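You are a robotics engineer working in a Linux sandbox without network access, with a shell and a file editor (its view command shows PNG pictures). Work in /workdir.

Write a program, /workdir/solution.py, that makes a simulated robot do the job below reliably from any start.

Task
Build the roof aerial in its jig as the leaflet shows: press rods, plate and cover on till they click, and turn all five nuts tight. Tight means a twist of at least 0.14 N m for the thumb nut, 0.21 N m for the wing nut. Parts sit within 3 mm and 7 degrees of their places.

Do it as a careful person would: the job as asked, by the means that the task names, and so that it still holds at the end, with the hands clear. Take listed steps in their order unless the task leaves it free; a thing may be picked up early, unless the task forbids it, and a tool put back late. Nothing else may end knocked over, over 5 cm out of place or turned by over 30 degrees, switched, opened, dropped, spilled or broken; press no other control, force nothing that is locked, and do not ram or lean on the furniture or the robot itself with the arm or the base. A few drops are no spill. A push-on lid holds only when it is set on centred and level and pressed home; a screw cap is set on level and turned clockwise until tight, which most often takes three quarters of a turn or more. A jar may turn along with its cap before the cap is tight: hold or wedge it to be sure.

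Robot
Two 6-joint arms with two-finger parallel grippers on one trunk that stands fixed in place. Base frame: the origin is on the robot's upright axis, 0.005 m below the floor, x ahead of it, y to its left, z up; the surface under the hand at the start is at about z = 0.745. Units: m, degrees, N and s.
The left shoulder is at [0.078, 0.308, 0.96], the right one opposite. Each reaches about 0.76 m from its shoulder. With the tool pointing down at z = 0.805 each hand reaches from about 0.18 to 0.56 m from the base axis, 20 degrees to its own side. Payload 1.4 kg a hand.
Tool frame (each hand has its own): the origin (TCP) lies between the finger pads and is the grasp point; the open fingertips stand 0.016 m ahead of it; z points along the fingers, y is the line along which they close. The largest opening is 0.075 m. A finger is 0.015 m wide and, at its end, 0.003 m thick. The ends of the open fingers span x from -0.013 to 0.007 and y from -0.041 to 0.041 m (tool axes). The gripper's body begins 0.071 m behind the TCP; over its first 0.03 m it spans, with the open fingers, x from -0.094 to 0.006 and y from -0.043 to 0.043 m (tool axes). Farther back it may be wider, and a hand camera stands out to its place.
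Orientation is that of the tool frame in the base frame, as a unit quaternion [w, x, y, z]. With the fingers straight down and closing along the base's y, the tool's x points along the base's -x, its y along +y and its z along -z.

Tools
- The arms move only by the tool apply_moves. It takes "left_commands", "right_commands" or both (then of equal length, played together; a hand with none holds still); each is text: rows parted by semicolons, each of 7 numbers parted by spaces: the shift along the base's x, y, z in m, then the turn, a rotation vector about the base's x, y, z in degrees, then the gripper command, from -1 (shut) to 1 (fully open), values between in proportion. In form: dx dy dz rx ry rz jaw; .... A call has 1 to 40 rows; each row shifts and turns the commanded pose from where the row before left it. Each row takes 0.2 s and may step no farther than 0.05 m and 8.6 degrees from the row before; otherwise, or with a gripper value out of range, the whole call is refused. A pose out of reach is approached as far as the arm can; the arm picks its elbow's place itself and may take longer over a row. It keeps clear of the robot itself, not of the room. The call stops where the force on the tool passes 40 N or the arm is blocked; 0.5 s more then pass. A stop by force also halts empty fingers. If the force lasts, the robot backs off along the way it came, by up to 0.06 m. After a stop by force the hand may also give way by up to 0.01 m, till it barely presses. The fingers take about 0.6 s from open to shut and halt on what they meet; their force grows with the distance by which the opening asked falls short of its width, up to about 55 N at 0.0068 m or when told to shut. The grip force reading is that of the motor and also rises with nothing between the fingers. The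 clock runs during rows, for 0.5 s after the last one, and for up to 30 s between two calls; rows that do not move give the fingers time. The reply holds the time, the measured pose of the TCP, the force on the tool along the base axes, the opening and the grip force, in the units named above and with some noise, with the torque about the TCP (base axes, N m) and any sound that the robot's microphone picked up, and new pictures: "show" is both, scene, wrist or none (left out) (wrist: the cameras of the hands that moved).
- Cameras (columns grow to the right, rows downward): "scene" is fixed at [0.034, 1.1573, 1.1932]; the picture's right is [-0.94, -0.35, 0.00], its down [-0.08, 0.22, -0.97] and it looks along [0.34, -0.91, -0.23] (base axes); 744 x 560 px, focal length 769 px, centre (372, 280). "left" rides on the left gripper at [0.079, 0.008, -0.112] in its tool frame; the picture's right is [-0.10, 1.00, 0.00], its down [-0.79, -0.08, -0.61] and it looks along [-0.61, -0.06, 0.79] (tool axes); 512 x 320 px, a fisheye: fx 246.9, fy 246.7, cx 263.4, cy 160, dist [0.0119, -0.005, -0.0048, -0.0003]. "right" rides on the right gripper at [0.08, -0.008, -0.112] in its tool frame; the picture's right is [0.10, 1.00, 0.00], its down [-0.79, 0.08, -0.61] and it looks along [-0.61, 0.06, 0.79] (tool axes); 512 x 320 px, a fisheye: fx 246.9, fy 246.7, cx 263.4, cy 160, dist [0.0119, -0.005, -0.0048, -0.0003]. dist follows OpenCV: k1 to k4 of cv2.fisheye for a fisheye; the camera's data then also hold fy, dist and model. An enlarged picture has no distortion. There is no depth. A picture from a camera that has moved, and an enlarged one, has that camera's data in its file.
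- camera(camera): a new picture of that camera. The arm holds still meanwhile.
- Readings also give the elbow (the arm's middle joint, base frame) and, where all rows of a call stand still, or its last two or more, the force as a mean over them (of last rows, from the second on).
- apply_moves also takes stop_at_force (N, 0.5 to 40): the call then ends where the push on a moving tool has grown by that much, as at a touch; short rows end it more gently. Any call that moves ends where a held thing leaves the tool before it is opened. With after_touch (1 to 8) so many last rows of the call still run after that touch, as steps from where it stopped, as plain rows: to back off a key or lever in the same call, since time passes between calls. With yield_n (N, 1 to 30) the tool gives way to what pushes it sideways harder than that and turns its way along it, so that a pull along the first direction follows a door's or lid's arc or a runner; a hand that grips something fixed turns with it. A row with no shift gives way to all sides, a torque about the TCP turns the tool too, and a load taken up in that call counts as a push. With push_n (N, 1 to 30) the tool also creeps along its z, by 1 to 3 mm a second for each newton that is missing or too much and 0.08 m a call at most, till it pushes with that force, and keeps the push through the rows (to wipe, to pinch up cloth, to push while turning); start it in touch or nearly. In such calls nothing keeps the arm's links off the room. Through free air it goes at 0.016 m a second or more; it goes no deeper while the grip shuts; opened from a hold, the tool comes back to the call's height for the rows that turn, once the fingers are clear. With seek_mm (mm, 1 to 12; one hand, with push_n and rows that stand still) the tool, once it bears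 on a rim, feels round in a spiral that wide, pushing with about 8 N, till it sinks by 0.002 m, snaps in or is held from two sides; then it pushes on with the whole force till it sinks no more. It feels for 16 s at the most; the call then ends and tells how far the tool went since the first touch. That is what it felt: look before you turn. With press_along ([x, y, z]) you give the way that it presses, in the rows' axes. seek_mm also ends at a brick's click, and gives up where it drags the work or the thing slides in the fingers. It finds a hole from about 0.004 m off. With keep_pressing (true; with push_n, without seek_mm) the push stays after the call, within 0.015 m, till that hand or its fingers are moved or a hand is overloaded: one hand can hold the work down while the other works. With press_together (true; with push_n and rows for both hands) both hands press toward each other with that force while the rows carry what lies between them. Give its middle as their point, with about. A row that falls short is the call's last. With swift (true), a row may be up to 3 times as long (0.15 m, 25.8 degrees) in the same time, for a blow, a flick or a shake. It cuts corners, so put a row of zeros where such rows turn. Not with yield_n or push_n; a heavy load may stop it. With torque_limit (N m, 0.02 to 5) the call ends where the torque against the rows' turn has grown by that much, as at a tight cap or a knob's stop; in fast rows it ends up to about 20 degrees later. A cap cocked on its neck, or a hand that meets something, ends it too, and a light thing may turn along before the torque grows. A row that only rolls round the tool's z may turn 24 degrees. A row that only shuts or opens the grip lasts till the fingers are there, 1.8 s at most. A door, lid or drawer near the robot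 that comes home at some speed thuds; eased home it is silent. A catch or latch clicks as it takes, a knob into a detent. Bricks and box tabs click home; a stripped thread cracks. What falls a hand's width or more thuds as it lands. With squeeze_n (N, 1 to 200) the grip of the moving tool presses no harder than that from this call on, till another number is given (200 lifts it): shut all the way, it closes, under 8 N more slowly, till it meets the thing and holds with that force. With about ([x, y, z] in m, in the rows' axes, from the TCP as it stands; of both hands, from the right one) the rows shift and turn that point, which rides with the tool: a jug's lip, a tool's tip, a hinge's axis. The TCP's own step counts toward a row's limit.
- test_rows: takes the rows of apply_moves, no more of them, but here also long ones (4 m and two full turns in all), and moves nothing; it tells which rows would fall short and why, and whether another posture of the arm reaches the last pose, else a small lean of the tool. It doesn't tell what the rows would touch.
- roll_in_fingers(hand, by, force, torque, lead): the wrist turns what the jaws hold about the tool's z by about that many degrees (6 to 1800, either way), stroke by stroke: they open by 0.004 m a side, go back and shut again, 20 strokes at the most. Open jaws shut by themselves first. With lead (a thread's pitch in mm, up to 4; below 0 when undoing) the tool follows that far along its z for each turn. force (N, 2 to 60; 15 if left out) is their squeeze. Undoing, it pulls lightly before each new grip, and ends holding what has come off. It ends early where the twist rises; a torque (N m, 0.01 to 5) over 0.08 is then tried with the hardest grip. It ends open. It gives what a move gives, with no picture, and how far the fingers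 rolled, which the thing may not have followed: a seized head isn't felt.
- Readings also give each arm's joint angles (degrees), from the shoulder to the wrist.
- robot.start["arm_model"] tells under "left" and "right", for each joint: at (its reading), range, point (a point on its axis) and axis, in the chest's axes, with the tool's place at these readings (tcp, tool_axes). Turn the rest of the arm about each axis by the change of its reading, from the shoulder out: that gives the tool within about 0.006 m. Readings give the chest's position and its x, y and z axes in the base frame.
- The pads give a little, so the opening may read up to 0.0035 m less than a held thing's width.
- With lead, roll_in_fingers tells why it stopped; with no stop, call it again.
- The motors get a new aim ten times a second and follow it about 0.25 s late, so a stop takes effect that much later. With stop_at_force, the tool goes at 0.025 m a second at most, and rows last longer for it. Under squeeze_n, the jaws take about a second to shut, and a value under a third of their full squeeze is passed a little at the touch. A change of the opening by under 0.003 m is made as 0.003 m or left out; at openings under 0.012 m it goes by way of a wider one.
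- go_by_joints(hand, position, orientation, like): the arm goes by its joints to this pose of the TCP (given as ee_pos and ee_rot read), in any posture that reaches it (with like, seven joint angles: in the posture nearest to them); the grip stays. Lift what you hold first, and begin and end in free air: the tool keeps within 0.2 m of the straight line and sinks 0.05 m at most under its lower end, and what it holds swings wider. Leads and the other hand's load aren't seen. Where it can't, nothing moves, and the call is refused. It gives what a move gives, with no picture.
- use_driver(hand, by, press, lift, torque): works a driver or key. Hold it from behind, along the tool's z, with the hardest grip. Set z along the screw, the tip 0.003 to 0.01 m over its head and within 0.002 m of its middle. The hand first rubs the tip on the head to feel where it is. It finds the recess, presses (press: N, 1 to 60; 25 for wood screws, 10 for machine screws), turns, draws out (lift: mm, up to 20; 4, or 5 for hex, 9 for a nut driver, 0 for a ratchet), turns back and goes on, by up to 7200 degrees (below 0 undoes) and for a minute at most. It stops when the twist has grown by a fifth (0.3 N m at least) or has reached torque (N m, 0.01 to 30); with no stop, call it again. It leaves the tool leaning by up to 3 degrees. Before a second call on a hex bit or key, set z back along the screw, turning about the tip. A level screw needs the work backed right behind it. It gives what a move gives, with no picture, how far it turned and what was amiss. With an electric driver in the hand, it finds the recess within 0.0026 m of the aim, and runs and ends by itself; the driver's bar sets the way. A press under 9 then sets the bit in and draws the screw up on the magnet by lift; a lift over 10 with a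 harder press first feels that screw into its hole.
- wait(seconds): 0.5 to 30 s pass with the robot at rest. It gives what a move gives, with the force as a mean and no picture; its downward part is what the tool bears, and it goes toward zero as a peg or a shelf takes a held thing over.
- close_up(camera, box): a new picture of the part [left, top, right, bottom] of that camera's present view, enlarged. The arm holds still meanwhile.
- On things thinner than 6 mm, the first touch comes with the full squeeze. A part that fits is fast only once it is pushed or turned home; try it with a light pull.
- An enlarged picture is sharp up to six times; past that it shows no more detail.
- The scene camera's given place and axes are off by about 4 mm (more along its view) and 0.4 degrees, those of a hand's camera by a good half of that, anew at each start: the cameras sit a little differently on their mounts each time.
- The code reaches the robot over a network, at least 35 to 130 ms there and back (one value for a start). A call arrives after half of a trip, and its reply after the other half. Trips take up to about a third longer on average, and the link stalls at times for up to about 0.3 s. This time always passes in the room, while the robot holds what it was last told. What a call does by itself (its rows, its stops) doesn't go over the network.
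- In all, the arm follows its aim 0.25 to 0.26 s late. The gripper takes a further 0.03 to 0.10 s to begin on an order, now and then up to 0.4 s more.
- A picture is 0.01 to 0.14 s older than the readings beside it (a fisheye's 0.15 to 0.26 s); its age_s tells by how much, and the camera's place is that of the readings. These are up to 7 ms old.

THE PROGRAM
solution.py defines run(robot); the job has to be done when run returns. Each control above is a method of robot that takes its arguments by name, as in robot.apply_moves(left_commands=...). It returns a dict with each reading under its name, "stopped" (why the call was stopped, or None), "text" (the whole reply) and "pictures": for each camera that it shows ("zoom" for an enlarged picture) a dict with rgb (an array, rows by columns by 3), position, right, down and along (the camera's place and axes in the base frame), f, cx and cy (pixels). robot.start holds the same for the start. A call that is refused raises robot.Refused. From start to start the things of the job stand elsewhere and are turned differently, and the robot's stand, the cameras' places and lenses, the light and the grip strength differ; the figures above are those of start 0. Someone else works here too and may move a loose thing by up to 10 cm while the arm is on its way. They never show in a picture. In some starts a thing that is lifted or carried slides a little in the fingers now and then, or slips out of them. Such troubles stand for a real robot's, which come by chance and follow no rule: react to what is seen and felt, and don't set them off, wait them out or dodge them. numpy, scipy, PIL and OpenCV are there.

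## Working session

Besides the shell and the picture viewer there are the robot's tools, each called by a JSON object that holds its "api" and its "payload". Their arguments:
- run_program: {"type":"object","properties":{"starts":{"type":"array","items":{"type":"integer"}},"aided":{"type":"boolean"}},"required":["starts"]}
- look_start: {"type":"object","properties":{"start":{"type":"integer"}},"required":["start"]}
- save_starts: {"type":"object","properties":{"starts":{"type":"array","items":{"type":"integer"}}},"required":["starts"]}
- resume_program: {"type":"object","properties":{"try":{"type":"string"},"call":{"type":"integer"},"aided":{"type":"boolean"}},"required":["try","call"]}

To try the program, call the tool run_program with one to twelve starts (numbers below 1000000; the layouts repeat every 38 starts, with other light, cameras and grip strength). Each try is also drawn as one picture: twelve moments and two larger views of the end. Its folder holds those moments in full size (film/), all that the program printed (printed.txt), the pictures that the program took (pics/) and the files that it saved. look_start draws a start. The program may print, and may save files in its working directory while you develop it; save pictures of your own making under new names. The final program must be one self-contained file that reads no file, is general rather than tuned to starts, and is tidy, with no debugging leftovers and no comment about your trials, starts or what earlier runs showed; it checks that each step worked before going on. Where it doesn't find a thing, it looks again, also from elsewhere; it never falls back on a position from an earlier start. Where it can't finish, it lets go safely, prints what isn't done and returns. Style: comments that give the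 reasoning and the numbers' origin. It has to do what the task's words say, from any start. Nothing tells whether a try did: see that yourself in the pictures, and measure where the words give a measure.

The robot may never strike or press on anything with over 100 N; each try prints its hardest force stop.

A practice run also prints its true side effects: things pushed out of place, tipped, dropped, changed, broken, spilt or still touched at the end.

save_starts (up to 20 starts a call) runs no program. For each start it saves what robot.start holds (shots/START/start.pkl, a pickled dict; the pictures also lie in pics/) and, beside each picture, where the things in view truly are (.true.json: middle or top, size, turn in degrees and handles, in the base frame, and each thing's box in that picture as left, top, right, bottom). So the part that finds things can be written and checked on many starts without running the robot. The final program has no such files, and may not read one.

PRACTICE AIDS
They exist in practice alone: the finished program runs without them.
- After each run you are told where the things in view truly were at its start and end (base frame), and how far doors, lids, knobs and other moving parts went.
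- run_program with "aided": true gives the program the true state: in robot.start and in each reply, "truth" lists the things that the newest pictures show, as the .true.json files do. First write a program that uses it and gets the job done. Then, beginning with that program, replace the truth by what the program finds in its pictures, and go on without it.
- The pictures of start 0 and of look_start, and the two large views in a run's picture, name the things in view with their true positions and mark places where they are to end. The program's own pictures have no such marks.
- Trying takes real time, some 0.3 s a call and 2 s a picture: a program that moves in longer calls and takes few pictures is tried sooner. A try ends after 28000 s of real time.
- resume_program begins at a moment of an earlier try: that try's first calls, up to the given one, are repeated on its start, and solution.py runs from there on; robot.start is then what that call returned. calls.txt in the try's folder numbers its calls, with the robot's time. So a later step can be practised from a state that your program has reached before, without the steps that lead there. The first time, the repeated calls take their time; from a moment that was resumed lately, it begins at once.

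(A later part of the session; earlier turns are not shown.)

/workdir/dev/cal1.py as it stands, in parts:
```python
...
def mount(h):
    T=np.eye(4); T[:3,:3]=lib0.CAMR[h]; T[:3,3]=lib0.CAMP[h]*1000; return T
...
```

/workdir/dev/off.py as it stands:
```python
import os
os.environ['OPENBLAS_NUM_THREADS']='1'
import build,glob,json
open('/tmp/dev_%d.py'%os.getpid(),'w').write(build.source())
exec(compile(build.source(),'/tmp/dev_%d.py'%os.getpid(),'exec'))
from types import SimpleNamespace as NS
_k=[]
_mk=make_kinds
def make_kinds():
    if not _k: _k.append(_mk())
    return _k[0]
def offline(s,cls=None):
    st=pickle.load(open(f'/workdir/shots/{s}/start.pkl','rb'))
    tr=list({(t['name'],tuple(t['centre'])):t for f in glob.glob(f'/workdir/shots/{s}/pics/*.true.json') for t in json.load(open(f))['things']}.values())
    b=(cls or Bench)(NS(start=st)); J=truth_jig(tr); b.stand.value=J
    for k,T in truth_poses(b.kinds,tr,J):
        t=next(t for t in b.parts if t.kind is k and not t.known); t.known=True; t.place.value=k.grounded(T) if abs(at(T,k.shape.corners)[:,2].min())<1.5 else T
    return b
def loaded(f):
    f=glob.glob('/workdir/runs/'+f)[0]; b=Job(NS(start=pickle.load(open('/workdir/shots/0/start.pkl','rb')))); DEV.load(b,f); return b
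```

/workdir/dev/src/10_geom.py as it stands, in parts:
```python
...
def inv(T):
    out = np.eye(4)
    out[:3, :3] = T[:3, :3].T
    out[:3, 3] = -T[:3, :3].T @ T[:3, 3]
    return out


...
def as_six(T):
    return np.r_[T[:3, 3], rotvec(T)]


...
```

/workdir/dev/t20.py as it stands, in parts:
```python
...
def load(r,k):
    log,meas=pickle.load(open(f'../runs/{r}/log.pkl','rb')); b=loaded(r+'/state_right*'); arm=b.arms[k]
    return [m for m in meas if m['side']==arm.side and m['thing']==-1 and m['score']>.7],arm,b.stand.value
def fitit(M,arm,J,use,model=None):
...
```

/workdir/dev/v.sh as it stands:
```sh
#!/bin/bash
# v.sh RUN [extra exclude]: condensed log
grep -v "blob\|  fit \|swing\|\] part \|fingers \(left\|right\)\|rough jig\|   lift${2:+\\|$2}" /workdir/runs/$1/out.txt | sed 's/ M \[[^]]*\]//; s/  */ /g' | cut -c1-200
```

```bash
cd /workdir/dev; cat > t21.py <<'E'
from t20 import *
for r,k in(('033_start0',1),('033_start15',1),('033_start19',1),('033_start8',0)):
    M,arm,J=load(r,k); M.sort(key=lambda m:m['motors'][5])
    p,R,c=fitit(M,arm,J,[True]*len(M) if k else [m['motors'][2]>60 for m in M])
    print(r,k,c,p[0],p[1],p[2],p[3],as_six(inv(arm.given_mount)@arm.mount.value))
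    for m,x in zip(M,R): print('   ',m['motors'].round().astype(int),x)
E
python t21.py
```

```text
033_start0 1 90.97094926675827 [-0.4  0.7 -0.3  0.1 -0.3 -0.1] [-0.  -0.4 -0.1 -0.2  0.6  2.5] [0.  0.1 0.  0.5 1.4 0. ] [-0.4  0.8  0.3 -0.   0.1  0.1] [ 1.5 -1.9 -0.3  0.  -0.3 -0.2]
    [ -8  61  36  75  18 -88] [-0.2 -0.7  0.   0.5  1.2 -0.3]
    [-15  57  43  69   4 -81] [-0.1  0.5 -0.4  0.   0.7 -0.3]
    [-17  48  59  75  10 -79] [ 0.   0.1 -0.3 -0.1  1.  -0. ]
    [ 28  47  56  74  -3 -78] [ 0.8 -0.7 -0.4 -0.2 -0.9 -0. ]
    [-19  52  54  81  12 -76] [-0.5 -0.3  0.2  0.2  1.1 -0.1]
    [-14  24  96  63  14 -36] [ 0.3 -0.6 -0.6  0.1  0.5 -0. ]
    [ 24  63  28  76   6 -32] [ 0.1  0.3 -0.  -0.3 -0.4 -0. ]
    [ 30  14  78  84   0 -30] [-0.8 -1.   0.2  0.4  0.4  0.1]
    [  7  36  66  66   6 -15] [ 0.1 -0.4 -0.3  0.4  0.6  0. ]
    [  4  57  41  78 -11  -9] [-1.6 -0.2  1.8  0.1  0.9  0.3]
    [-4 54 51 81  5 -2] [-0.2  0.1 -0.1  0.   0.8 -0.1]
    [-12  36  73  63   8   6] [ 1.   0.4  0.  -0.1  0.4  0. ]
    [-15  33  85  50   6   8] [ 0.3 -0.1 -0.3  0.1  0.6 -0.6]
    [28 35 77 47  8  9] [-0.6  1.1  0.2 -0.6 -0.5 -0.1]
    [15 35 69 75  9 24] [ 0.7  0.  -0.1 -0.   0.2 -0.1]
    [ 1 17 99 54 23 33] [-0.   0.1  0.2 -0.1  0.3  0. ]
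    [ 1 22 89 55 -7 40] [-1.6 -0.2  0.2 -0.3  0.7  0.2]
    [ -3  39  64  79 -17  41] [ 0.5 -0.2  1.3 -0.1  0.4  0.1]
    [19 57 31 75  8 66] [ 1.1 -0.3 -0.   0.2  1.4  0.1]
    [-8 47 50 74  2 92] [ 0.1 -0.4  0.7 -0.2  0.9  0.1]
    [-9 56 41 81 15 94] [ 0.9 -0.   0.9 -0.2  0.7  0.1]
033_start15 1 552.6465545545478 [-8.6 11.1 10.5  0.5  0.4  0.2] [ 0.   0.5  0.3 -2.7 -3.8  2.1] [0.  0.1 0.1 0.5 1.7 0. ] [-0.2  0.6 -1.1 -0.1 -0.1 -0. ] [-0.8 -2.9  3.7 -0.1  0.2 -0.1]
    [  1  36  64  79  13 -94] [-0.2  0.1  0.4  0.2  0.8 -0.3]
    [ 36  60  32  81   9 -84] [-0.1  0.8 -0.2 -0.1  0.4 -0.5]
    [ 28  40  61  72  20 -76] [-2.1  0.3 -0.3  0.7  1.  -1. ]
    [ 39  31  75  46  -4 -44] [-0.2  1.8  0.1  0.   0.1 -0. ]
    [ 41  57  37  70 -24 -37] [ 2.2 -0.2  0.8  0.   0.1 -0.2]
    [ 35  57  43  70  -7 -37] [ 3.7  1.2 -0.8  0.8  0.  -0.9]
    [ 35  55  42  63  -6 -37] [-0.8 -2.2 -0.5 -0.6  0.7  0.2]
    [ 30  61  31  72  -3 -33] [-1.1  1.  -0.7  1.   1.2  0.4]
    [ 30  14  78  84   0 -30] [ 1.  -1.1  1.1  0.1  0.6 -0.2]
    [ 29  32  79  44  -7 -30] [ 2.1  0.5  1.4  0.7  0.3 -0.4]
    [ 24  51  54  69  14 -29] [ 2.7 -1.1 -0.1  0.4  0.4  0.9]
    [ 27  52  39  76  -7 -29] [-1.2 -0.2 -0.2  0.8  1.3  0.2]
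    [ 32  21  95  48 -22 -27] [-2.8 -0.1  0.1 -0.1  0.9  0. ]
    [ 23  44  48  77 -11 -24] [-1.  -1.3  1.4  0.5  1.2  0. ]
    [ 26  16  99  48 -21 -23] [-1.7  0.5  0.4  0.4  0.8 -0.1]
    [37 48 57 58  9  4] [-0.7 -1.1 -1.9  0.1  0.5  0.1]
    [11 28 88 58  5 31] [-1.1  0.7  0.2  0.8  1.3 -0.5]
    [22 33 84 56 -7 64] [1.4 0.  1.  0.5 1.5 0.7]
    [ 21  35  68  70 -14  65] [ 0.1 -0.4  1.3  0.4  0.9  0.3]
    [ 17  52  48  80 -18  68] [ 0.3 -1.2  1.1  0.3  1.2  1. ]
    [ 15  48  65  63 -14  71] [ 0.6 -0.5  0.1  0.3  1.2  0. ]
033_start19 1 340.0991546513009 [-2.8  6.5 -7.2  0.8 -1.   0.5] [ 0.1 -0.3 -1.1  0.1 -2.5  2.7] [0.  0.1 0.1 0.9 1.1 0. ] [ 0.2  0.3  0.3 -0.   0.  -0. ] [ 2.5 -1.9  0.6 -0.1  0.1 -0. ]
    [  16   28   83   64    7 -104] [ 0.6  0.5 -0.2  0.3 -0.4 -0.3]
    [  13   51   50   81   14 -101] [-0.4  0.9 -1.1  0.1 -0.3 -0.6]
    [  7  46  69  71  22 -95] [-0.2 -0.1 -1.9 -0.  -0.1 -0.2]
    [  2  24  87  60   7 -90] [-0.3 -1.  -1.   0.2 -0.   0.1]
    [ 46  60  41  78 -27 -88] [ 0.   0.  -2.7 -0.8 -0.5 -0.1]
    [ 28  31  80  67 -28 -67] [ 0.3 -0.1  0.3 -0.2 -0.3  0.4]
    [ 23  55  49  77 -13 -66] [-0.4 -0.1  0.3  0.1 -0.4  0.4]
    [ 17  23  93  46  -1 -61] [ 0.  -0.1 -0.2  0.  -0.4 -0. ]
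    [  5  46  53  80   5 -49] [-1.   0.4 -0.2  0.5 -0.3 -0. ]
    [ 46  54  36  69   0 -45] [-0.3  1.1  3.4 -0.4 -1.1 -0.1]
    [ 42  55  33  74  -6 -39] [-1.6 -1.1  1.1 -1.1 -0.7 -0. ]
    [ 43  42  64  60 -11 -39] [ 0.   0.3  1.4 -1.2 -0.8  0.1]
    [ 30  14  78  84   0 -30] [ 0.5 -0.7  1.6 -0.2 -0.9  0.1]
    [ 32  51  53  60  -3 -29] [-0.6  0.2  0.7 -0.2 -0.5  0. ]
    [ 29  56  41  65  -3 -26] [ 2.7 -0.8  3.6 -0.2 -1.2 -0.3]
    [ 27  40  64  64   5 -26] [-2.1  0.2 -0.4  0.2 -0.5  0.2]
    [ 27  29  75  53   0 -25] [-1.1 -0.5  0.3 -0.1 -0.6  0.3]
    [ 29  50  57  63 -11 -24] [-0.1  0.1 -0.2  0.  -0.5  0.2]
    [ 22  59  43  79  13 -19] [ 1.1  0.4 -0.4  0.  -1.   0.4]
    [ 23  23 100  32 -18 -13] [-0.4  0.5 -0.2 -0.1 -0.4  0.1]
    [48 59 31 77  9 -2] [-0.8  1.2 -1.8 -0.9 -1.   0.2]
033_start8 0 25.696419309625732 [17.1  0.9 -1.7  0.3  0.1  0.1] [ 0.  -0.2 -0.   3.9 -0.7 -0.9] [0.  0.  0.1 0.5 1.4 0. ] [ 0.2  0.5 -0.6 -0.1  0.1  0. ] [-1.1  0.1  1.4  0.   0.1 -0.3]
    [-40  66  29  81  20 -54] [ 6.7 10.3 -0.7 -0.   0.2  0.6]
    [-32  29  99  18   3 -23] [ 0.3  0.1 -0.1  0.1 -0.1 -0.1]
    [-30  59  37  72   4 -21] [ 6.8  8.2  0.5  0.1 -0.1  0.5]
    [-40  37  75  43   2 -12] [ 0.6 -0.3 -0.5  0.1 -0.4 -0.4]
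    [-49  56  40  50  -7   2] [ 0.  -0.2  1.3 -0.1  0.3  0.1]
    [-18  25  85  48   0  13] [-1.   0.6  0.4 -0.   0.   0.2]
    [-21  22  88  42  -5  19] [-0.3 -0.7  0.2  0.1 -0.1  0.2]
    [-26  37  81  39   8  19] [ 0.8 -0.1 -0.2  0.2 -0.   0. ]
    [-31  37  70  57  15  23] [-0.4  1.1 -0.4  0.1  0.   0.2]
    [-34  60  41  51  18  24] [ 3.2  3.3  1.   0.3 -0.4  0.1]
    [-37  45  56  60  12  30] [ 0.8  0.2  1.   0.5 -0.2 -0.2]
    [-30  14  78  84   0  30] [ 0.3 -0.1  0.4  0.2 -0.2  0.1]
    [-42  47  48  65  18  33] [ 1.2 -0.7  0.9  0.  -0.2 -0.1]
    [-46  64  32  58   9  40] [ 6.1  5.3  2.4 -0.3 -0.4  0.5]
    [-50  45  63  38  12  45] [-0.5 -0.3  0.7 -0.2  0.1 -0.1]
    [-14  51  58  64 -15  52] [ 1.6  0.8  0.2  0.4 -0.1  0.2]
    [-13  25  94  43   2  53] [-1.  -0.4  0.2  0.2 -0.1  0.4]
    [-28  39  64  62  17  66] [ 0.2 -0.2 -0.4  0.2  0.1  0.2]
    [-30  50  49  74  -7  69] [ 2.4  0.5  1.7 -0.  -0.5 -0. ]
    [-31  47  53  73   3  71] [0.8 1.2 0.5 0.1 0.1 0.1]
    [-41  55  46  57  13  81] [ 3.7 -0.5  0.8 -0.4 -0.6  0.2]
```

```bash
cd /workdir/dev; ./v.sh 031_start5 | awk '/STEP 12/,/STEP 13/' | head -50 | cut -c1-150
```

```text
[1092 1323s w2246] STEP 12 cover
[1092 1323s w2246] plan cover 1.99 left final [-112.2 61.2 -0. ] -> [ 0. -4.1 53. ] up 0 0 w 52.56 tip [ 1.1 1.4 12.2] lean 13 13
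[1103 1340s w2259] settle 5 [4.2 2.7 0.4]
[1107 1345s w2262] settle 2 [3.9 2.6 0.4]
[1108 1346s w2264] gap 51.5 52.56 54.7
[1114 1354s w2276] seen [ 2.7 3.1 24.7 0.1 0.2 -0.5] F [2.7, -2.4, -1.0] gap 51.2
[1119 1360s w2282] settle 4 [ 2. 4.5 -2.5]
[1120 1362s w2284] sink 17 [ 0.3 5.6 14.4 0.6 0.4 -0.5] F [0.7, 0.0, -0.2] gap 51.2
[1121 1364s w2289] sink 1 [ 4.4 2. 5. -0.2 -0.2 -0.3] F [0.3, 1.0, 3.8] gap 51.2
[1124 1366s w2295] seen [ 3.4 5. 24. 0.2 0.3 -0.5] F [-0.1, 0.6, -0.5] gap 51.2
[1129 1372s w2301] settle 4 [ 2.2 3.3 -1.4]
[1130 1374s w2303] sink 17 [ 1.4 4.6 13.8 0.6 0.3 -0.4] F [1.9, -1.8, -0.3] gap 51.2
[1131 1376s w2308] sink 1 [ 3.7 1.8 5.4 0. -0.3 -0.4] F [-0.8, 1.0, 4.5] gap 51.2
[1134 1378s w2313] seen [ 2.8 3.1 23.2 0.2 0.2 -0.7] F [-0.6, 0.2, -0.9] gap 51.2
[1139 1384s w2319] settle 4 [ 3.1 2.4 -1.2]
[1140 1386s w2322] sink 17 [ 1.6 3.9 14.3 0.5 0.2 -0.4] F [-2.0, 1.8, -0.2] gap 50.8
[1141 1388s w2326] sink 1 [ 3.8 1.6 5.5 -0. -0.3 -0.5] F [-0.6, 0.3, 4.2] gap 50.8
[1144 1390s w2331] seen [ 4.5 2.8 25.6 0.1 0.1 -0.8] F [-3.2, 4.7, -1.6] gap 50.8
[1149 1396s w2337] settle 4 [ 2.7 4.6 -2.9]
[1150 1398s w2340] sink 17 [ 1.7 5.9 12.2 0.9 0.6 -0.5] F [-2.0, 2.9, -0.3] gap 50.8
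[1151 1400s w2345] sink 1 [ 5.8 1.2 6.3 -0.1 -0.3 -0.5] F [1.3, -0.7, 5.2] gap 50.8
[1154 1402s w2351] seen [ 2.7 5.7 20.8 0.3 0.4 -0.6] F [-0.4, 0.9, 0.0] gap 50.8
[1159 1408s w2357] settle 4 [ 2.3 4.9 -3.5]
[1160 1410s w2360] sink 17 [ 2.5 5.6 14.9 0.5 0.3 -0.7] F [-0.3, 2.5, -1.3] gap 50.8
[1161 1412s w2364] sink 1 [ 3.1 1.8 5.9 -0.1 -0.2 -0.7] F [-1.5, 1.4, 4.5] gap 50.8
[1164 1415s w2370] seen [ 4.6 2.6 25.5 -0. -0. -0.6] F [-2.6, 2.6, -0.7] gap 50.8
[1169 1421s w2376] settle 4 [3.8 1.8 1.5]
[1170 1423s w2380] sink 17 [ 0.4 4.1 9.6 0.9 0.6 -0.6] F [1.5, -1.8, -0.1] gap 50.5
[1171 1425s w2387] sink 1 [ 1.6 1.7 6.1 0.3 0.1 -0.6] F [-1.5, 1.1, 0.6] gap 50.5
[1174 1427s w2392] seen [ 1.2 3.5 22.2 0.3 0.5 -0.7] F [-0.2, -1.0, -0.6] gap 50.5
[1179 1433s w2398] settle 4 [ 3.2 3.3 -1.7]
[1180 1435s w2401] sink 17 [ 1.4 6.2 14. 1. 0.5 -0.6] F [-2.0, 2.2, -0.2] gap 50.5
[1181 1437s w2407] sink 1 [ 4.7 2.9 5.3 0. -0.3 -0.7] F [-1.4, 2.1, 4.8] gap 50.5
[1184 1440s w2412] seen [ 3.2 3.4 22.5 0. 0.6 -0.8] F [2.9, -2.6, 0.0] gap 50.5
[1189 1445s w2418] settle 4 [ 3.6 3.3 -2.2]
[1190 1448s w2421] sink 17 [ 0.2 4.2 14.4 0.8 0.4 -0.6] F [1.8, -2.3, -0.1] gap 50.5
[1191 1450s w2425] sink 1 [ 2.9 2.4 5.9 0.1 -0.3 -0.6] F [-1.0, 0.6, 5.7] gap 50.5
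[1194 1452s w2431] seen [ 5.8 1.9 30.2 -0.2 -0.3 -0.9] F [2.0, -2.4, 0.4] gap 50.5
[1199 1457s w2437] settle 4 [5.2 2.6 0.9]
[1200 1460s w2440] sink 17 [ 2.4 4.3 13.1 0.8 0.5 -0.6] F [-0.8, 1.5, -1.0] gap 50.2
[1201 1462s w2445] sink 1 [ 5.2 2.1 6.4 0.2 -0.1 -0.7] F [1.5, -2.7, 4.5] gap 50.2
[1204 1464s w2451] seen [ 3.8 5.3 20.7 0.5 0.4 -0.8] F [-1.3, 1.9, -0.8] gap 50.2
[1209 1470s w2457] settle 4 [ 4. 2.4 -1.5]
[1210 1472s w2459] sink 17 [ 1.9 5.9 13. 0.7 0.4 -0.5] F [-0.5, 0.0, -0.1] gap 50.2
[1211 1474s w2464] sink 1 [ 3.8 2.3 6.2 -0.1 -0. -0.7] F [2.2, -3.0, 5.8] gap 50.2
[1214 1476s w2470] seen [ 4.1 1.8 25.2 0.1 0. -0.7] F [-1.2, 2.2, -0.7] gap 50.2
[1219 1482s w2476] settle 4 [4.3 3.3 2.3]
[1220 1484s w2478] sink 17 [ 1.9 4.2 13.4 0.8 0.4 -0.7] F [0.2, -1.0, 0.8] gap 50.2
[1221 1486s w2483] sink 1 [ 3.8 0.8 4.7 0.1 -0. -0.8] F [1.9, -2.7, 5.3] gap 50.2
[1224 1489s w2489] seen [ 4.9 3.9 22.1 0.3 0.2 -0.7] F [1.5, -1.9, -0.8] gap 50.2
```

```bash
cd /workdir/dev && ls && wc -l src/* && cat src/10_geom.py src/40_belief.py src/50_arm.py
```

```text
D.json
D2.json
__pycache__
a.png
all.sh
build.py
c10.txt
cal1.py
cal2.py
cal3.py
cal4.py
cal5.py
devtools.py
e.py
ed.py
jl.py
k1.py
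k2.py
lay.py
lay2.py
lay3.py
leaf.py
lib0.py
m.png
meas.py
meas2.py
mont.py
off.py
pm.py
r1.py
r2.py
r3.py
r4.py
r5.py
r6.py
r7.py
r8.py
sfm1.py
sfm2.py
src
t1.py
t10.py
t11.py
t12.py
t13.py
t14.py
t15.py
t16.py
t17.py
t18.py
t19.py
t2.py
t20.py
t21.py
t3.py
t4.py
t5.py
t6.py
t7.py
t8.py
t9.py
tcol.py
tplan.py
v.sh
    97 src/10_geom.py
   148 src/20_shape.py
   140 src/25_parts.py
   125 src/30_view.py
    92 src/40_belief.py
   308 src/50_arm.py
   137 src/55_kinds.py
   112 src/60_sight.py
   222 src/65_bench.py
   178 src/70_plan.py
   235 src/75_survey.py
   126 src/80_handle.py
   115 src/85_build.py
   123 src/87_screw.py
   103 src/90_job.py
  2261 total
import copy
import functools
import itertools
import re
from collections import namedtuple

import cv2
import numpy as np
from scipy.spatial import ConvexHull, KDTree
from scipy.spatial.transform import Rotation


class Mishap(Exception):
    """Something didn't go as expected; the step starts over."""


class GiveUp(Exception):
    """A step can't be done."""


# ----------------------------------------------------------------------------
# Poses: 4 x 4 matrices. Lengths are in mm and angles in degrees throughout;
# only the calls to the robot are in metres.
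# ----------------------------------------------------------------------------

X, Y, Z = np.eye(3)
RAD = np.pi / 180
norm = np.linalg.norm


def unit(v):
    return v / (norm(v, axis=-1, keepdims=True) + 1e-12)


def shift(x=0.0, y=0.0, z=0.0):
    T = np.eye(4)
    T[:3, 3] = x, y, z
    return T


def turn(rotvec):
    T = np.eye(4)
    T[:3, :3] = cv2.Rodrigues(np.asarray(rotvec, float) * RAD)[0]
    return T


def turn_about(point, rotvec):
    return shift(*point) @ turn(rotvec) @ shift(*-np.asarray(point))


def rotvec(T):
    return Rotation.from_matrix(T[:3, :3]).as_rotvec() / RAD


def inv(T):
    out = np.eye(4)
    out[:3, :3] = T[:3, :3].T
    out[:3, 3] = -T[:3, :3].T @ T[:3, 3]
    return out


def nudge(six):
    """The pose for a small shift (first three numbers) and turn (last three)."""
    T = turn(six[3:])
    T[:3, 3] = six[:3]
    return T


def as_six(T):
    return np.r_[T[:3, 3], rotvec(T)]


def carry(T):
    """The 6 x 6 matrix A with T @ nudge(v) = nudge(A @ v) @ T for small v."""
    R = T[:3, :3]
    x, y, z = T[:3, 3] * RAD
    A = np.zeros((6, 6))
    A[:3, :3] = A[3:, 3:] = R
    A[:3, 3:] = np.array([[0, -z, y], [z, 0, -x], [-y, x, 0]]) @ R
    return A


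def at(T, points):
    return np.asarray(points) @ T[:3, :3].T + T[:3, 3]


def angle(a, b):
    return np.arccos(np.clip(unit(a) @ unit(b), -1, 1)) / RAD


def bearing(v):
    return np.arctan2(v[1], v[0]) / RAD


def wrap(a, period=360):
    return (a + period / 2) % period - period / 2

# ----------------------------------------------------------------------------
# One Kalman filter holds all that is known only roughly: where the jig and the
# parts are, and by how much each arm and its camera differ from their readings.
# ----------------------------------------------------------------------------

class Estimate:
    """A pose T, and how it is nudged when the filter's unknowns change (J)."""

    __array_ufunc__ = None

    def __init__(self, T, J):
        self.T, self.J = T, J

    def __matmul__(self, other):
        if isinstance(other, Estimate):
            return Estimate(self.T @ other.T, carry(inv(other.T)) @ self.J + other.J)
        return Estimate(self.T @ other, carry(inv(other)) @ self.J)

    def __rmatmul__(self, other):
        return Estimate(other @ self.T, self.J)

    def inverse(self):
        return Estimate(inv(self.T), -carry(self.T) @ self.J)


class Unknown:
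    """A pose or six numbers, with their rows in the filter."""

    def __init__(self, belief, value, spread):
        self.belief = belief
        self.rows = slice(6 * len(belief.unknowns), 6 * len(belief.unknowns) + 6)
        self.J = np.eye(len(belief.P))[self.rows]
        belief.unknowns.append(self)
        self.reset(value, spread)

    def estimate(self):
        return Estimate(self.value, self.J)

    def reset(self, value, spread):
        """Starts afresh from a value, or from an Estimate with all its ties."""
        P = self.belief.P
        self.value, J = (value.T, value.J) if isinstance(value, Estimate) else (value, 0 * self.J)
        P[self.rows] = J @ P
        P[:, self.rows] = P @ J.T
        self.loosen(spread)

    def loosen(self, spread):
        self.belief.P[self.rows, self.rows] += covariance(spread)

    def fade(self, keep, spread):
        """Lets a small pose forget its past, at a steady overall spread."""
        self.reset(Estimate(nudge(keep * as_six(self.value)), keep * self.J),
                   covariance(spread) * (1 - keep ** 2))


def covariance(spread, axes=None):
    """From six standard deviations, given in the axes of a pose if need be."""
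    C = np.diag(np.square(spread, dtype=float)) if np.ndim(spread) == 1 else spread
    return C if axes is None else carry(axes) @ C @ carry(axes).T


def about(mm, degrees):
    return np.repeat([mm, degrees], 3)


class Belief:
    def __init__(self, size):
        self.P = np.zeros((6 * size, 6 * size))
        self.unknowns = []

    def spread(self, estimate):
        return estimate.J @ self.P @ estimate.J.T

    def surprise(self, estimate, measured, noise):
        """By how many standard deviations a measured pose differs."""
        miss = as_six(inv(estimate.T) @ measured)
        return np.sqrt(miss @ np.linalg.solve(self.spread(estimate) + noise, miss))

    def update(self, predict, measured, noise):
        """Takes in a measured pose; in rounds, as the first errors are some degrees."""
        total = np.zeros(len(self.P))
        for _ in range(3):
            estimate = predict()
            gain = self.P @ estimate.J.T @ np.linalg.inv(self.spread(estimate) + noise)
            step = gain @ (as_six(inv(estimate.T) @ measured) + estimate.J @ total) - total
            total += step
            for u in self.unknowns:
                u.value = u.value @ nudge(step[u.rows]) if u.value.ndim == 2 else u.value + step[u.rows]
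        self.P -= gain @ (estimate.J @ self.P)
        self.P[:] = (self.P + self.P.T) / 2


# ----------------------------------------------------------------------------
# The arms
# ----------------------------------------------------------------------------

# Each joint's place on the link before it and its axis, from robot.start["arm_model"].
LINKS = [((0, 0, 0), Z), ((20, 0, 0), Y), ((0, 0, 264), Y),
         ((-60, 0, 245), Y), ((0, 0, 74), -X), ((0, 0, 0), -Z)]
WRIST_TO_TCP = np.array([44, 0, 166.3])
# The joints' ranges less a little; the elbow is straight at 13.8 degrees.
LOWEST = np.array([-140, -85, 17, -87, -87, -117])
HIGHEST = np.array([140, 115, 160, 87, 87, 117])
# N m for each degree by which a joint is kept from its aim, from pressing on the mat.
STIFFNESS = np.array([80, 80, 80, 10, 10, 10]) * RAD
# The play by which a link trails its motor, and the links' masses (link, kg, place);
# both from fitting the camera's true poses to the readings.
BACKLASH = np.array([0.155, 0.05, 0.05, 0.05, 0.05, 0.05])
MASSES = [(1, 1.3, (0, 0, 130)), (2, 0.9, (-50, 0, 120)), (3, 0.45, (0, 0, 55)),
          (4, 0.36, (0, 0, 0)), (5, 0.7, (0, 0, 70))]
# A joint's miss that isn't worth a move, as each move comes with noise of its own.
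NEAR_ENOUGH = np.array([0.04, 0.04, 0.04, 0.1, 0.12, 0.2])
# What that fit leaves unexplained at the tool.
SLACK = about(0.4, 0.08)

WIDEST = 75
EMPTY = 2  # a narrower gap holds nothing: the thinnest grip is 6 mm, and the pads give 3.5
FINGERTIP = 16


def finger_piece(*sections):
    return Solid([(x, y, z) for z, back, thick in sections for x in (back, 6.5) for y in (0, thick)])


# The finger on the tool's +y side when shut: a blade that grows to a wide root.
FINGER = Shape([finger_piece((16, -5, 2.4), (0, -18, 5), (-12, -29, 7)),
                finger_piece((-12, -29, 7), (-42, -61, 16.5), (-55, -75, 20.5), (-68, -75, 20.5)),
                finger_piece((-42, -61, 16.5), (-53, -94.5, 20), (-68, -94.5, 20))], spacing=8)
# The gripper's body, the wrist, the camera's stalk and the camera.
PALM = Shape([box((-94.5, 6.5), 43, (-88, -63)), tube((-44, 0, -88), (-44, 0, -195), 31),
              box((-20, 80), 13, (-129, -115)), box((71, 105), 22, (-139, -105))], spacing=8)


def links(q):
    """The poses of the six links and of the tool, from the shoulder."""
    poses = [np.eye(4)]
    for (place, axis), a in zip(LINKS, q):
        poses.append(poses[-1] @ shift(*place) @ turn(axis * a))
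    return poses[1:] + [poses[-1] @ shift(*WRIST_TO_TCP)]


def jacobian(q):
    """The tool's nudge, in its own axes, for one degree of each joint."""
    *poses, tool = links(q)
    return np.array([carry(inv(tool) @ T)[:, 3:] @ axis for T, (_, axis) in zip(poses, LINKS)]).T


def gravity(q):
    """The torque (N m) that the arm's weight puts on each joint."""
    poses = np.array(links(q)[:6])
    axes = np.einsum("nij,nj->ni", poses[:, :3, :3], [axis for _, axis in LINKS])
    torque = np.zeros(6)
    for k, kg, place in MASSES:
        lever = (at(poses[k], place) - poses[:, :3, 3]) / 1000
        torque[:k + 1] += 9.8 * kg * (lever[:, 0] * axes[:, 1] - lever[:, 1] * axes[:, 0])[:k + 1]
    return torque


def joint_angles(T):
    """The angles for one or many tool poses; out of reach, the elbow comes out straight."""
    R = T[..., :3, :3]
    wrist = T[..., :3, 3] - R @ WRIST_TO_TCP
    q0 = np.arctan2(wrist[..., 1], wrist[..., 0])
    c, s = np.cos(q0)[..., None], np.sin(q0)[..., None]
    out, side = c * R[..., 0, :] + s * R[..., 1, :], c * R[..., 1, :] - s * R[..., 0, :]
    q4 = np.arcsin(side[..., 2].clip(-1, 1))
    q5 = np.arctan2(-side[..., 0], side[..., 1])
    pitch = (np.arctan2(out[..., 2], R[..., 2, 2]) + 1) % (2 * np.pi) - 1
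    r = np.hypot(wrist[..., 0], wrist[..., 1]) - 20 - 74 * np.sin(pitch)
    z = wrist[..., 2] - 74 * np.cos(pitch)
    upper, fore = 264, np.hypot(245, 60)
    bend = np.arccos(((r * r + z * z - upper ** 2 - fore ** 2) / (2 * upper * fore)).clip(-1, 1))
    q1 = np.arctan2(r, z) - np.arctan2(fore * np.sin(bend), upper + fore * np.cos(bend))
    q2 = bend + np.arctan2(60, 245)
    return np.stack([q0, q1, q2, pitch - q1 - q2, q4, q5], -1) / RAD


def rotation_of(columns):
    u, _, vt = np.linalg.svd(np.array(columns).T)
    T = np.eye(4)
    T[:3, :3] = u @ vt
    return T


def eased(count):
    """Fractions of a way, closer together at both ends so that the soft arm doesn't swing."""
    steps = np.minimum(np.minimum(np.arange(count) + 1, count - np.arange(count) - 0.3), 2)
    return np.cumsum(steps) / steps.sum()


class Arm:
    """One arm: where its tool truly is, and moves to true poses in the world."""

    def __init__(self, robot, side, belief, jig, heard):
        self.robot, self.side, self.jig, self.heard = robot, side, jig, heard
        self.sign = s = 1 if side == "left" else -1
        self.shoulder = shift(60, 300 * s, 960)
        # The camera's given pose on the tool, to more digits than the data sheet has.
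        place = (80.44, 8.36, -111.5) if s > 0 else (78.65, -8.27, -112.97)
        self.given_mount = shift(*place) @ rotation_of(
            [(-0.0975 * s, 0.9952, 0), (-0.7871, -0.0771 * s, -0.612), (-0.6091, -0.0597 * s, 0.7909)])
        # The readings are off by how the arm is bolted on, by each joint's zero and
        # by how far its gears give under load (degrees for each N m).
        self.root = Unknown(belief, self.shoulder, about(4, 0.7))
        self.zero = Unknown(belief, np.zeros(6), [0.8, 0.8, 0.8, 2.5, 2.5, 2.5])
        self.give = Unknown(belief, np.array([0, 0.06, 0.06, 0.65, 0.65, 0]), [0, 0.03, 0.03, 0.3, 0.3, 0])
        self.mount = Unknown(belief, self.given_mount, about(2, 0.3))
        self.slack = Unknown(belief, np.eye(4), SLACK)
        self.aside = np.array([35 * s, 0, 88, 80, 0, 0])  # a posture out of the other arm's way
        self.mat = TEAL
        self.held = None
        self.opening = WIDEST
        self.play = np.zeros(6)  # how far each link trails its motor
        self.trim = np.zeros((2, 6))  # what has been learnt of each joint's droop and friction
        self.motors = None
        self.read(robot.start)
        self.goal = self.q
        self.aim = self.shoulder @ links(self.q)[-1]
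        self.adrift = False

    def read(self, reply):
        w, x, y, z = reply[self.side + "_ee_rot"]
        T = shift(*np.multiply(reply[self.side + "_ee_pos"], 1000))
        T[:3, :3] = Rotation.from_quat([x, y, z, w]).as_matrix()
        self.motors = joint_angles(inv(self.shoulder) @ T)
        self.gap = reply[self.side + "_finger_gap"] * 1000
        self.reply = reply

    @property
    def q(self):
        return self.motors - self.play

    def sag(self, q):
        return self.zero.value + self.give.value * gravity(q)

    def stand(self):
        return inv(self.jig.value) @ self.root.value

    def tool(self):
        true = self.q + self.sag(self.q)
        by_joint = self.zero.J + gravity(self.q)[:, None] * self.give.J
        reach = Estimate(links(true)[-1], jacobian(true) @ by_joint)
        return self.jig.estimate().inverse() @ self.root.estimate() @ reach @ self.slack.estimate()

    def camera(self):
        return self.tool() @ self.mount.estimate()

    def pose(self, q=None):
        q = self.q if q is None else q
        return self.stand() @ links(q + self.sag(q))[-1] @ self.slack.value

    def rough_angles(self, T):
        return joint_angles(inv(self.stand()) @ T) - self.zero.value

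    def angles(self, T):
        true = joint_angles(inv(self.stand()) @ T @ inv(self.slack.value))
        return true - self.sag(true - self.zero.value)

    def send(self, aims, **options):
        """Plays one row for each set of joint angles; tells whether all of them ran."""
        rows = []
        for q in aims:
            T = self.aim if q is None else self.shoulder @ links(q.clip(LOWEST, HIGHEST))[-1]
            step, spin = (T[:3, 3] - self.aim[:3, 3]) / 1000, rotvec(T @ inv(self.aim))
            parts = int(max(norm(step) / 0.049, norm(spin) / 8.5) / (3 if options.get("swift") else 1)) + 1
            row = [*step / parts, *spin / parts, 2 * self.opening / WIDEST - 1]
            rows += [" ".join(f"{v:.6f}" for v in row)] * parts
            self.aim = T
        for first in range(0, len(rows), 40):
            commands = {self.side + "_commands": ";".join(rows[first:first + 40])}
            if not self.take(self.robot.apply_moves(**commands, **options)):
                return False
        return True

    def listen(self, reply):
        self.heard += re.findall(r"\w+", " ".join(re.findall(r"heard:(.*)", reply["text"])))
        return reply

    def take(self, reply):
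        before = links(self.q)[-1]
        self.read(reply)
        moved = as_six(inv(before) @ links(self.q)[-1])
        self.slack.fade(0.98 * np.exp(-norm(moved[:3]) / 150 - norm(moved[3:]) / 40), SLACK)
        self.listen(reply)
        short = bool(reply["stopped"]) or "out of reach" in reply["text"]
        if short:
            # The commanded pose is now known only roughly.
            self.goal, self.aim, self.adrift = self.q, self.shoulder @ links(self.q)[-1], True
        if self.held and self.gap < EMPTY:
            raise Mishap("it has slipped from the fingers")
        return not short

    def follow(self, goals, load=None, touching=False, **options):
        """Goes through joint angles, aiming ahead by what friction holds back.

        load is a force and torque (N, N m, tool axes) for each goal, to bear on whatever is touched.
        """
        aims, q, motors, play = [], self.q, self.motors, self.play
        for k, goal in enumerate(goals):
            # A joint that is near enough gets an aim in the middle of its dead band, and so rests.
            way = np.sign(goal - q) * (abs(goal - q) > NEAR_ENOUGH)
            if k:
                motors, play = q + play, play
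            q = np.where(way, goal, q)
            # The dead bands, from the readings at rest; they grow with the load.
            band = np.array([0.25, 0.27, 0.27, 0.33, 0.37, 0.45]) + 0.065 * abs(gravity(goal)) + self.trim[1]
            lead = np.where(way, BACKLASH * way, play)
            aims.append(q + lead + band * way + self.trim[0])
            if k < len(goals) - 1:
                play = lead
            if load is not None:
                aims[-1] += (load[k] / about(1000 * RAD, 1)) @ jacobian(goal) * (1 / STIFFNESS + self.give.value)
        self.goal = goals[-1]
        first = self.motors  #dev
        done = self.send(aims, **options)
        self.play = (play + self.motors - motors).clip(-BACKLASH, BACKLASH)
        DEV.log.append((self.side, len(goals), first, aims[-1], self.motors, q + lead, way, band, self.trim.copy(), touching or load is not None))  #dev
        if done and not touching and load is None:
            miss = (q + lead - self.motors).clip(-1, 1) * abs(way)
            self.trim += [0.25 * miss, 0.04 * miss * way]
        return done

    def glide(self, *poses, pace=12, **options):
        """Goes in straight lines through poses, by about pace mm a row."""
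        goals, start = [], self.pose()
        for T in poses:
            way = as_six(inv(start) @ T)
            count = max(norm(way[:3]) / pace, norm(way[3:]) / 7)
            goals += [self.angles(start @ nudge(way * t)) for t in eased(int(count * 1.3) + 1)]
            start = T
        # The last row is doubled, so that the arm is at rest for the next picture.
        return self.follow(goals + goals[-1:], **options)

    def bear_down(self, poses, forces, point, **options):
        """Goes through poses, a row each, pressing down with so many newtons at a point of the tool."""
        pushes = [-force * T[2, :3] for T, force in zip(poses, forces)]
        load = [np.r_[push, np.cross(point / 1000, push)] for push in pushes]
        return self.follow([self.angles(T) for T in poses], load, **options)

    def swing(self, *stops):
        """Goes quickly through free air, by way of joint angles."""
        goals, start = [], self.q
        for stop in stops:
            way = jacobian((start + stop) / 2) @ (stop - start)
            count = max(norm(way[:3]) / 42, norm(way[3:]) / 18, abs(stop - start)[:5].max() / 8)
            goals += [start + (stop - start) * t for t in eased(int(count + 2.2))]
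            start = stop
        return self.follow(goals, swift=True)

    def settle(self, T, sideways, upright, points=(Z * FINGERTIP,), tries=6):
        """Closes in on a pose till these points of the tool miss it by no more than so many mm."""
        for _ in range(tries):
            miss = at(self.pose(), points) - at(T, points)
            if norm(miss[:, :2], axis=1).max() < sideways and abs(miss[:, 2].mean()) < upright:
                break
            self.glide(T)
        DEV.say("   settle", _, (at(self.pose(), points) - at(T, points)).ravel())  #dev

    def regain(self):
        """Sets the commanded pose outright after a call that was cut short; in free air only."""
        if self.adrift:
            x, y, z, w = Rotation.from_matrix(self.aim[:3, :3]).as_quat()
            try:
                self.adrift = not self.take(self.robot.go_by_joints(
                    hand=self.side, position=list(self.aim[:3, 3] / 1000), orientation=[w, x, y, z],
                    like=self.reply[self.side + "_joint angles"]))
            except self.robot.Refused:
                pass

    def jaws(self, opening):
        self.opening = float(np.clip(opening, 0, WIDEST))
        self.send([None])

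    def grips(self, grip):
        """Whether the shut fingers are as far apart as they should be for a grip."""
        return max(EMPTY, grip.width - 6) < self.gap < grip.width + 3

    def snap(self, frame=None):
        """A picture from the hand camera, enlarged to a frame if one is given."""
        if frame is None:
            reply = self.robot.camera(camera=self.side)
        else:
            reply = self.robot.close_up(camera=self.side, box=[int(v) for v in frame])
        data = self.listen(reply)["pictures"][self.side if frame is None else "zoom"]
        # The camera's data hold the tool's reading to one more digit than a move's reply.
        given = shift(*np.multiply(data["position"], 1000)) @ rotation_of(
            [data["right"], data["down"], data["along"]])
        self.motors = joint_angles(inv(self.shoulder) @ given @ inv(self.given_mount))
        return Picture(data)

    def hides(self, points, margin=2.5):
        """Which points, in the camera's axes, lie behind the gripper."""
        points, eye = at(self.mount.value, points), self.mount.value[:3, 3]
        hidden = PALM.hides(points, eye, margin, 1)
        for s in SIDES:
            mirror, apart = np.array([1, s, 1]), Y * self.gap / 2
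            hidden |= FINGER.hides(points * mirror - apart, eye * mirror - apart, margin)
        return hidden
```

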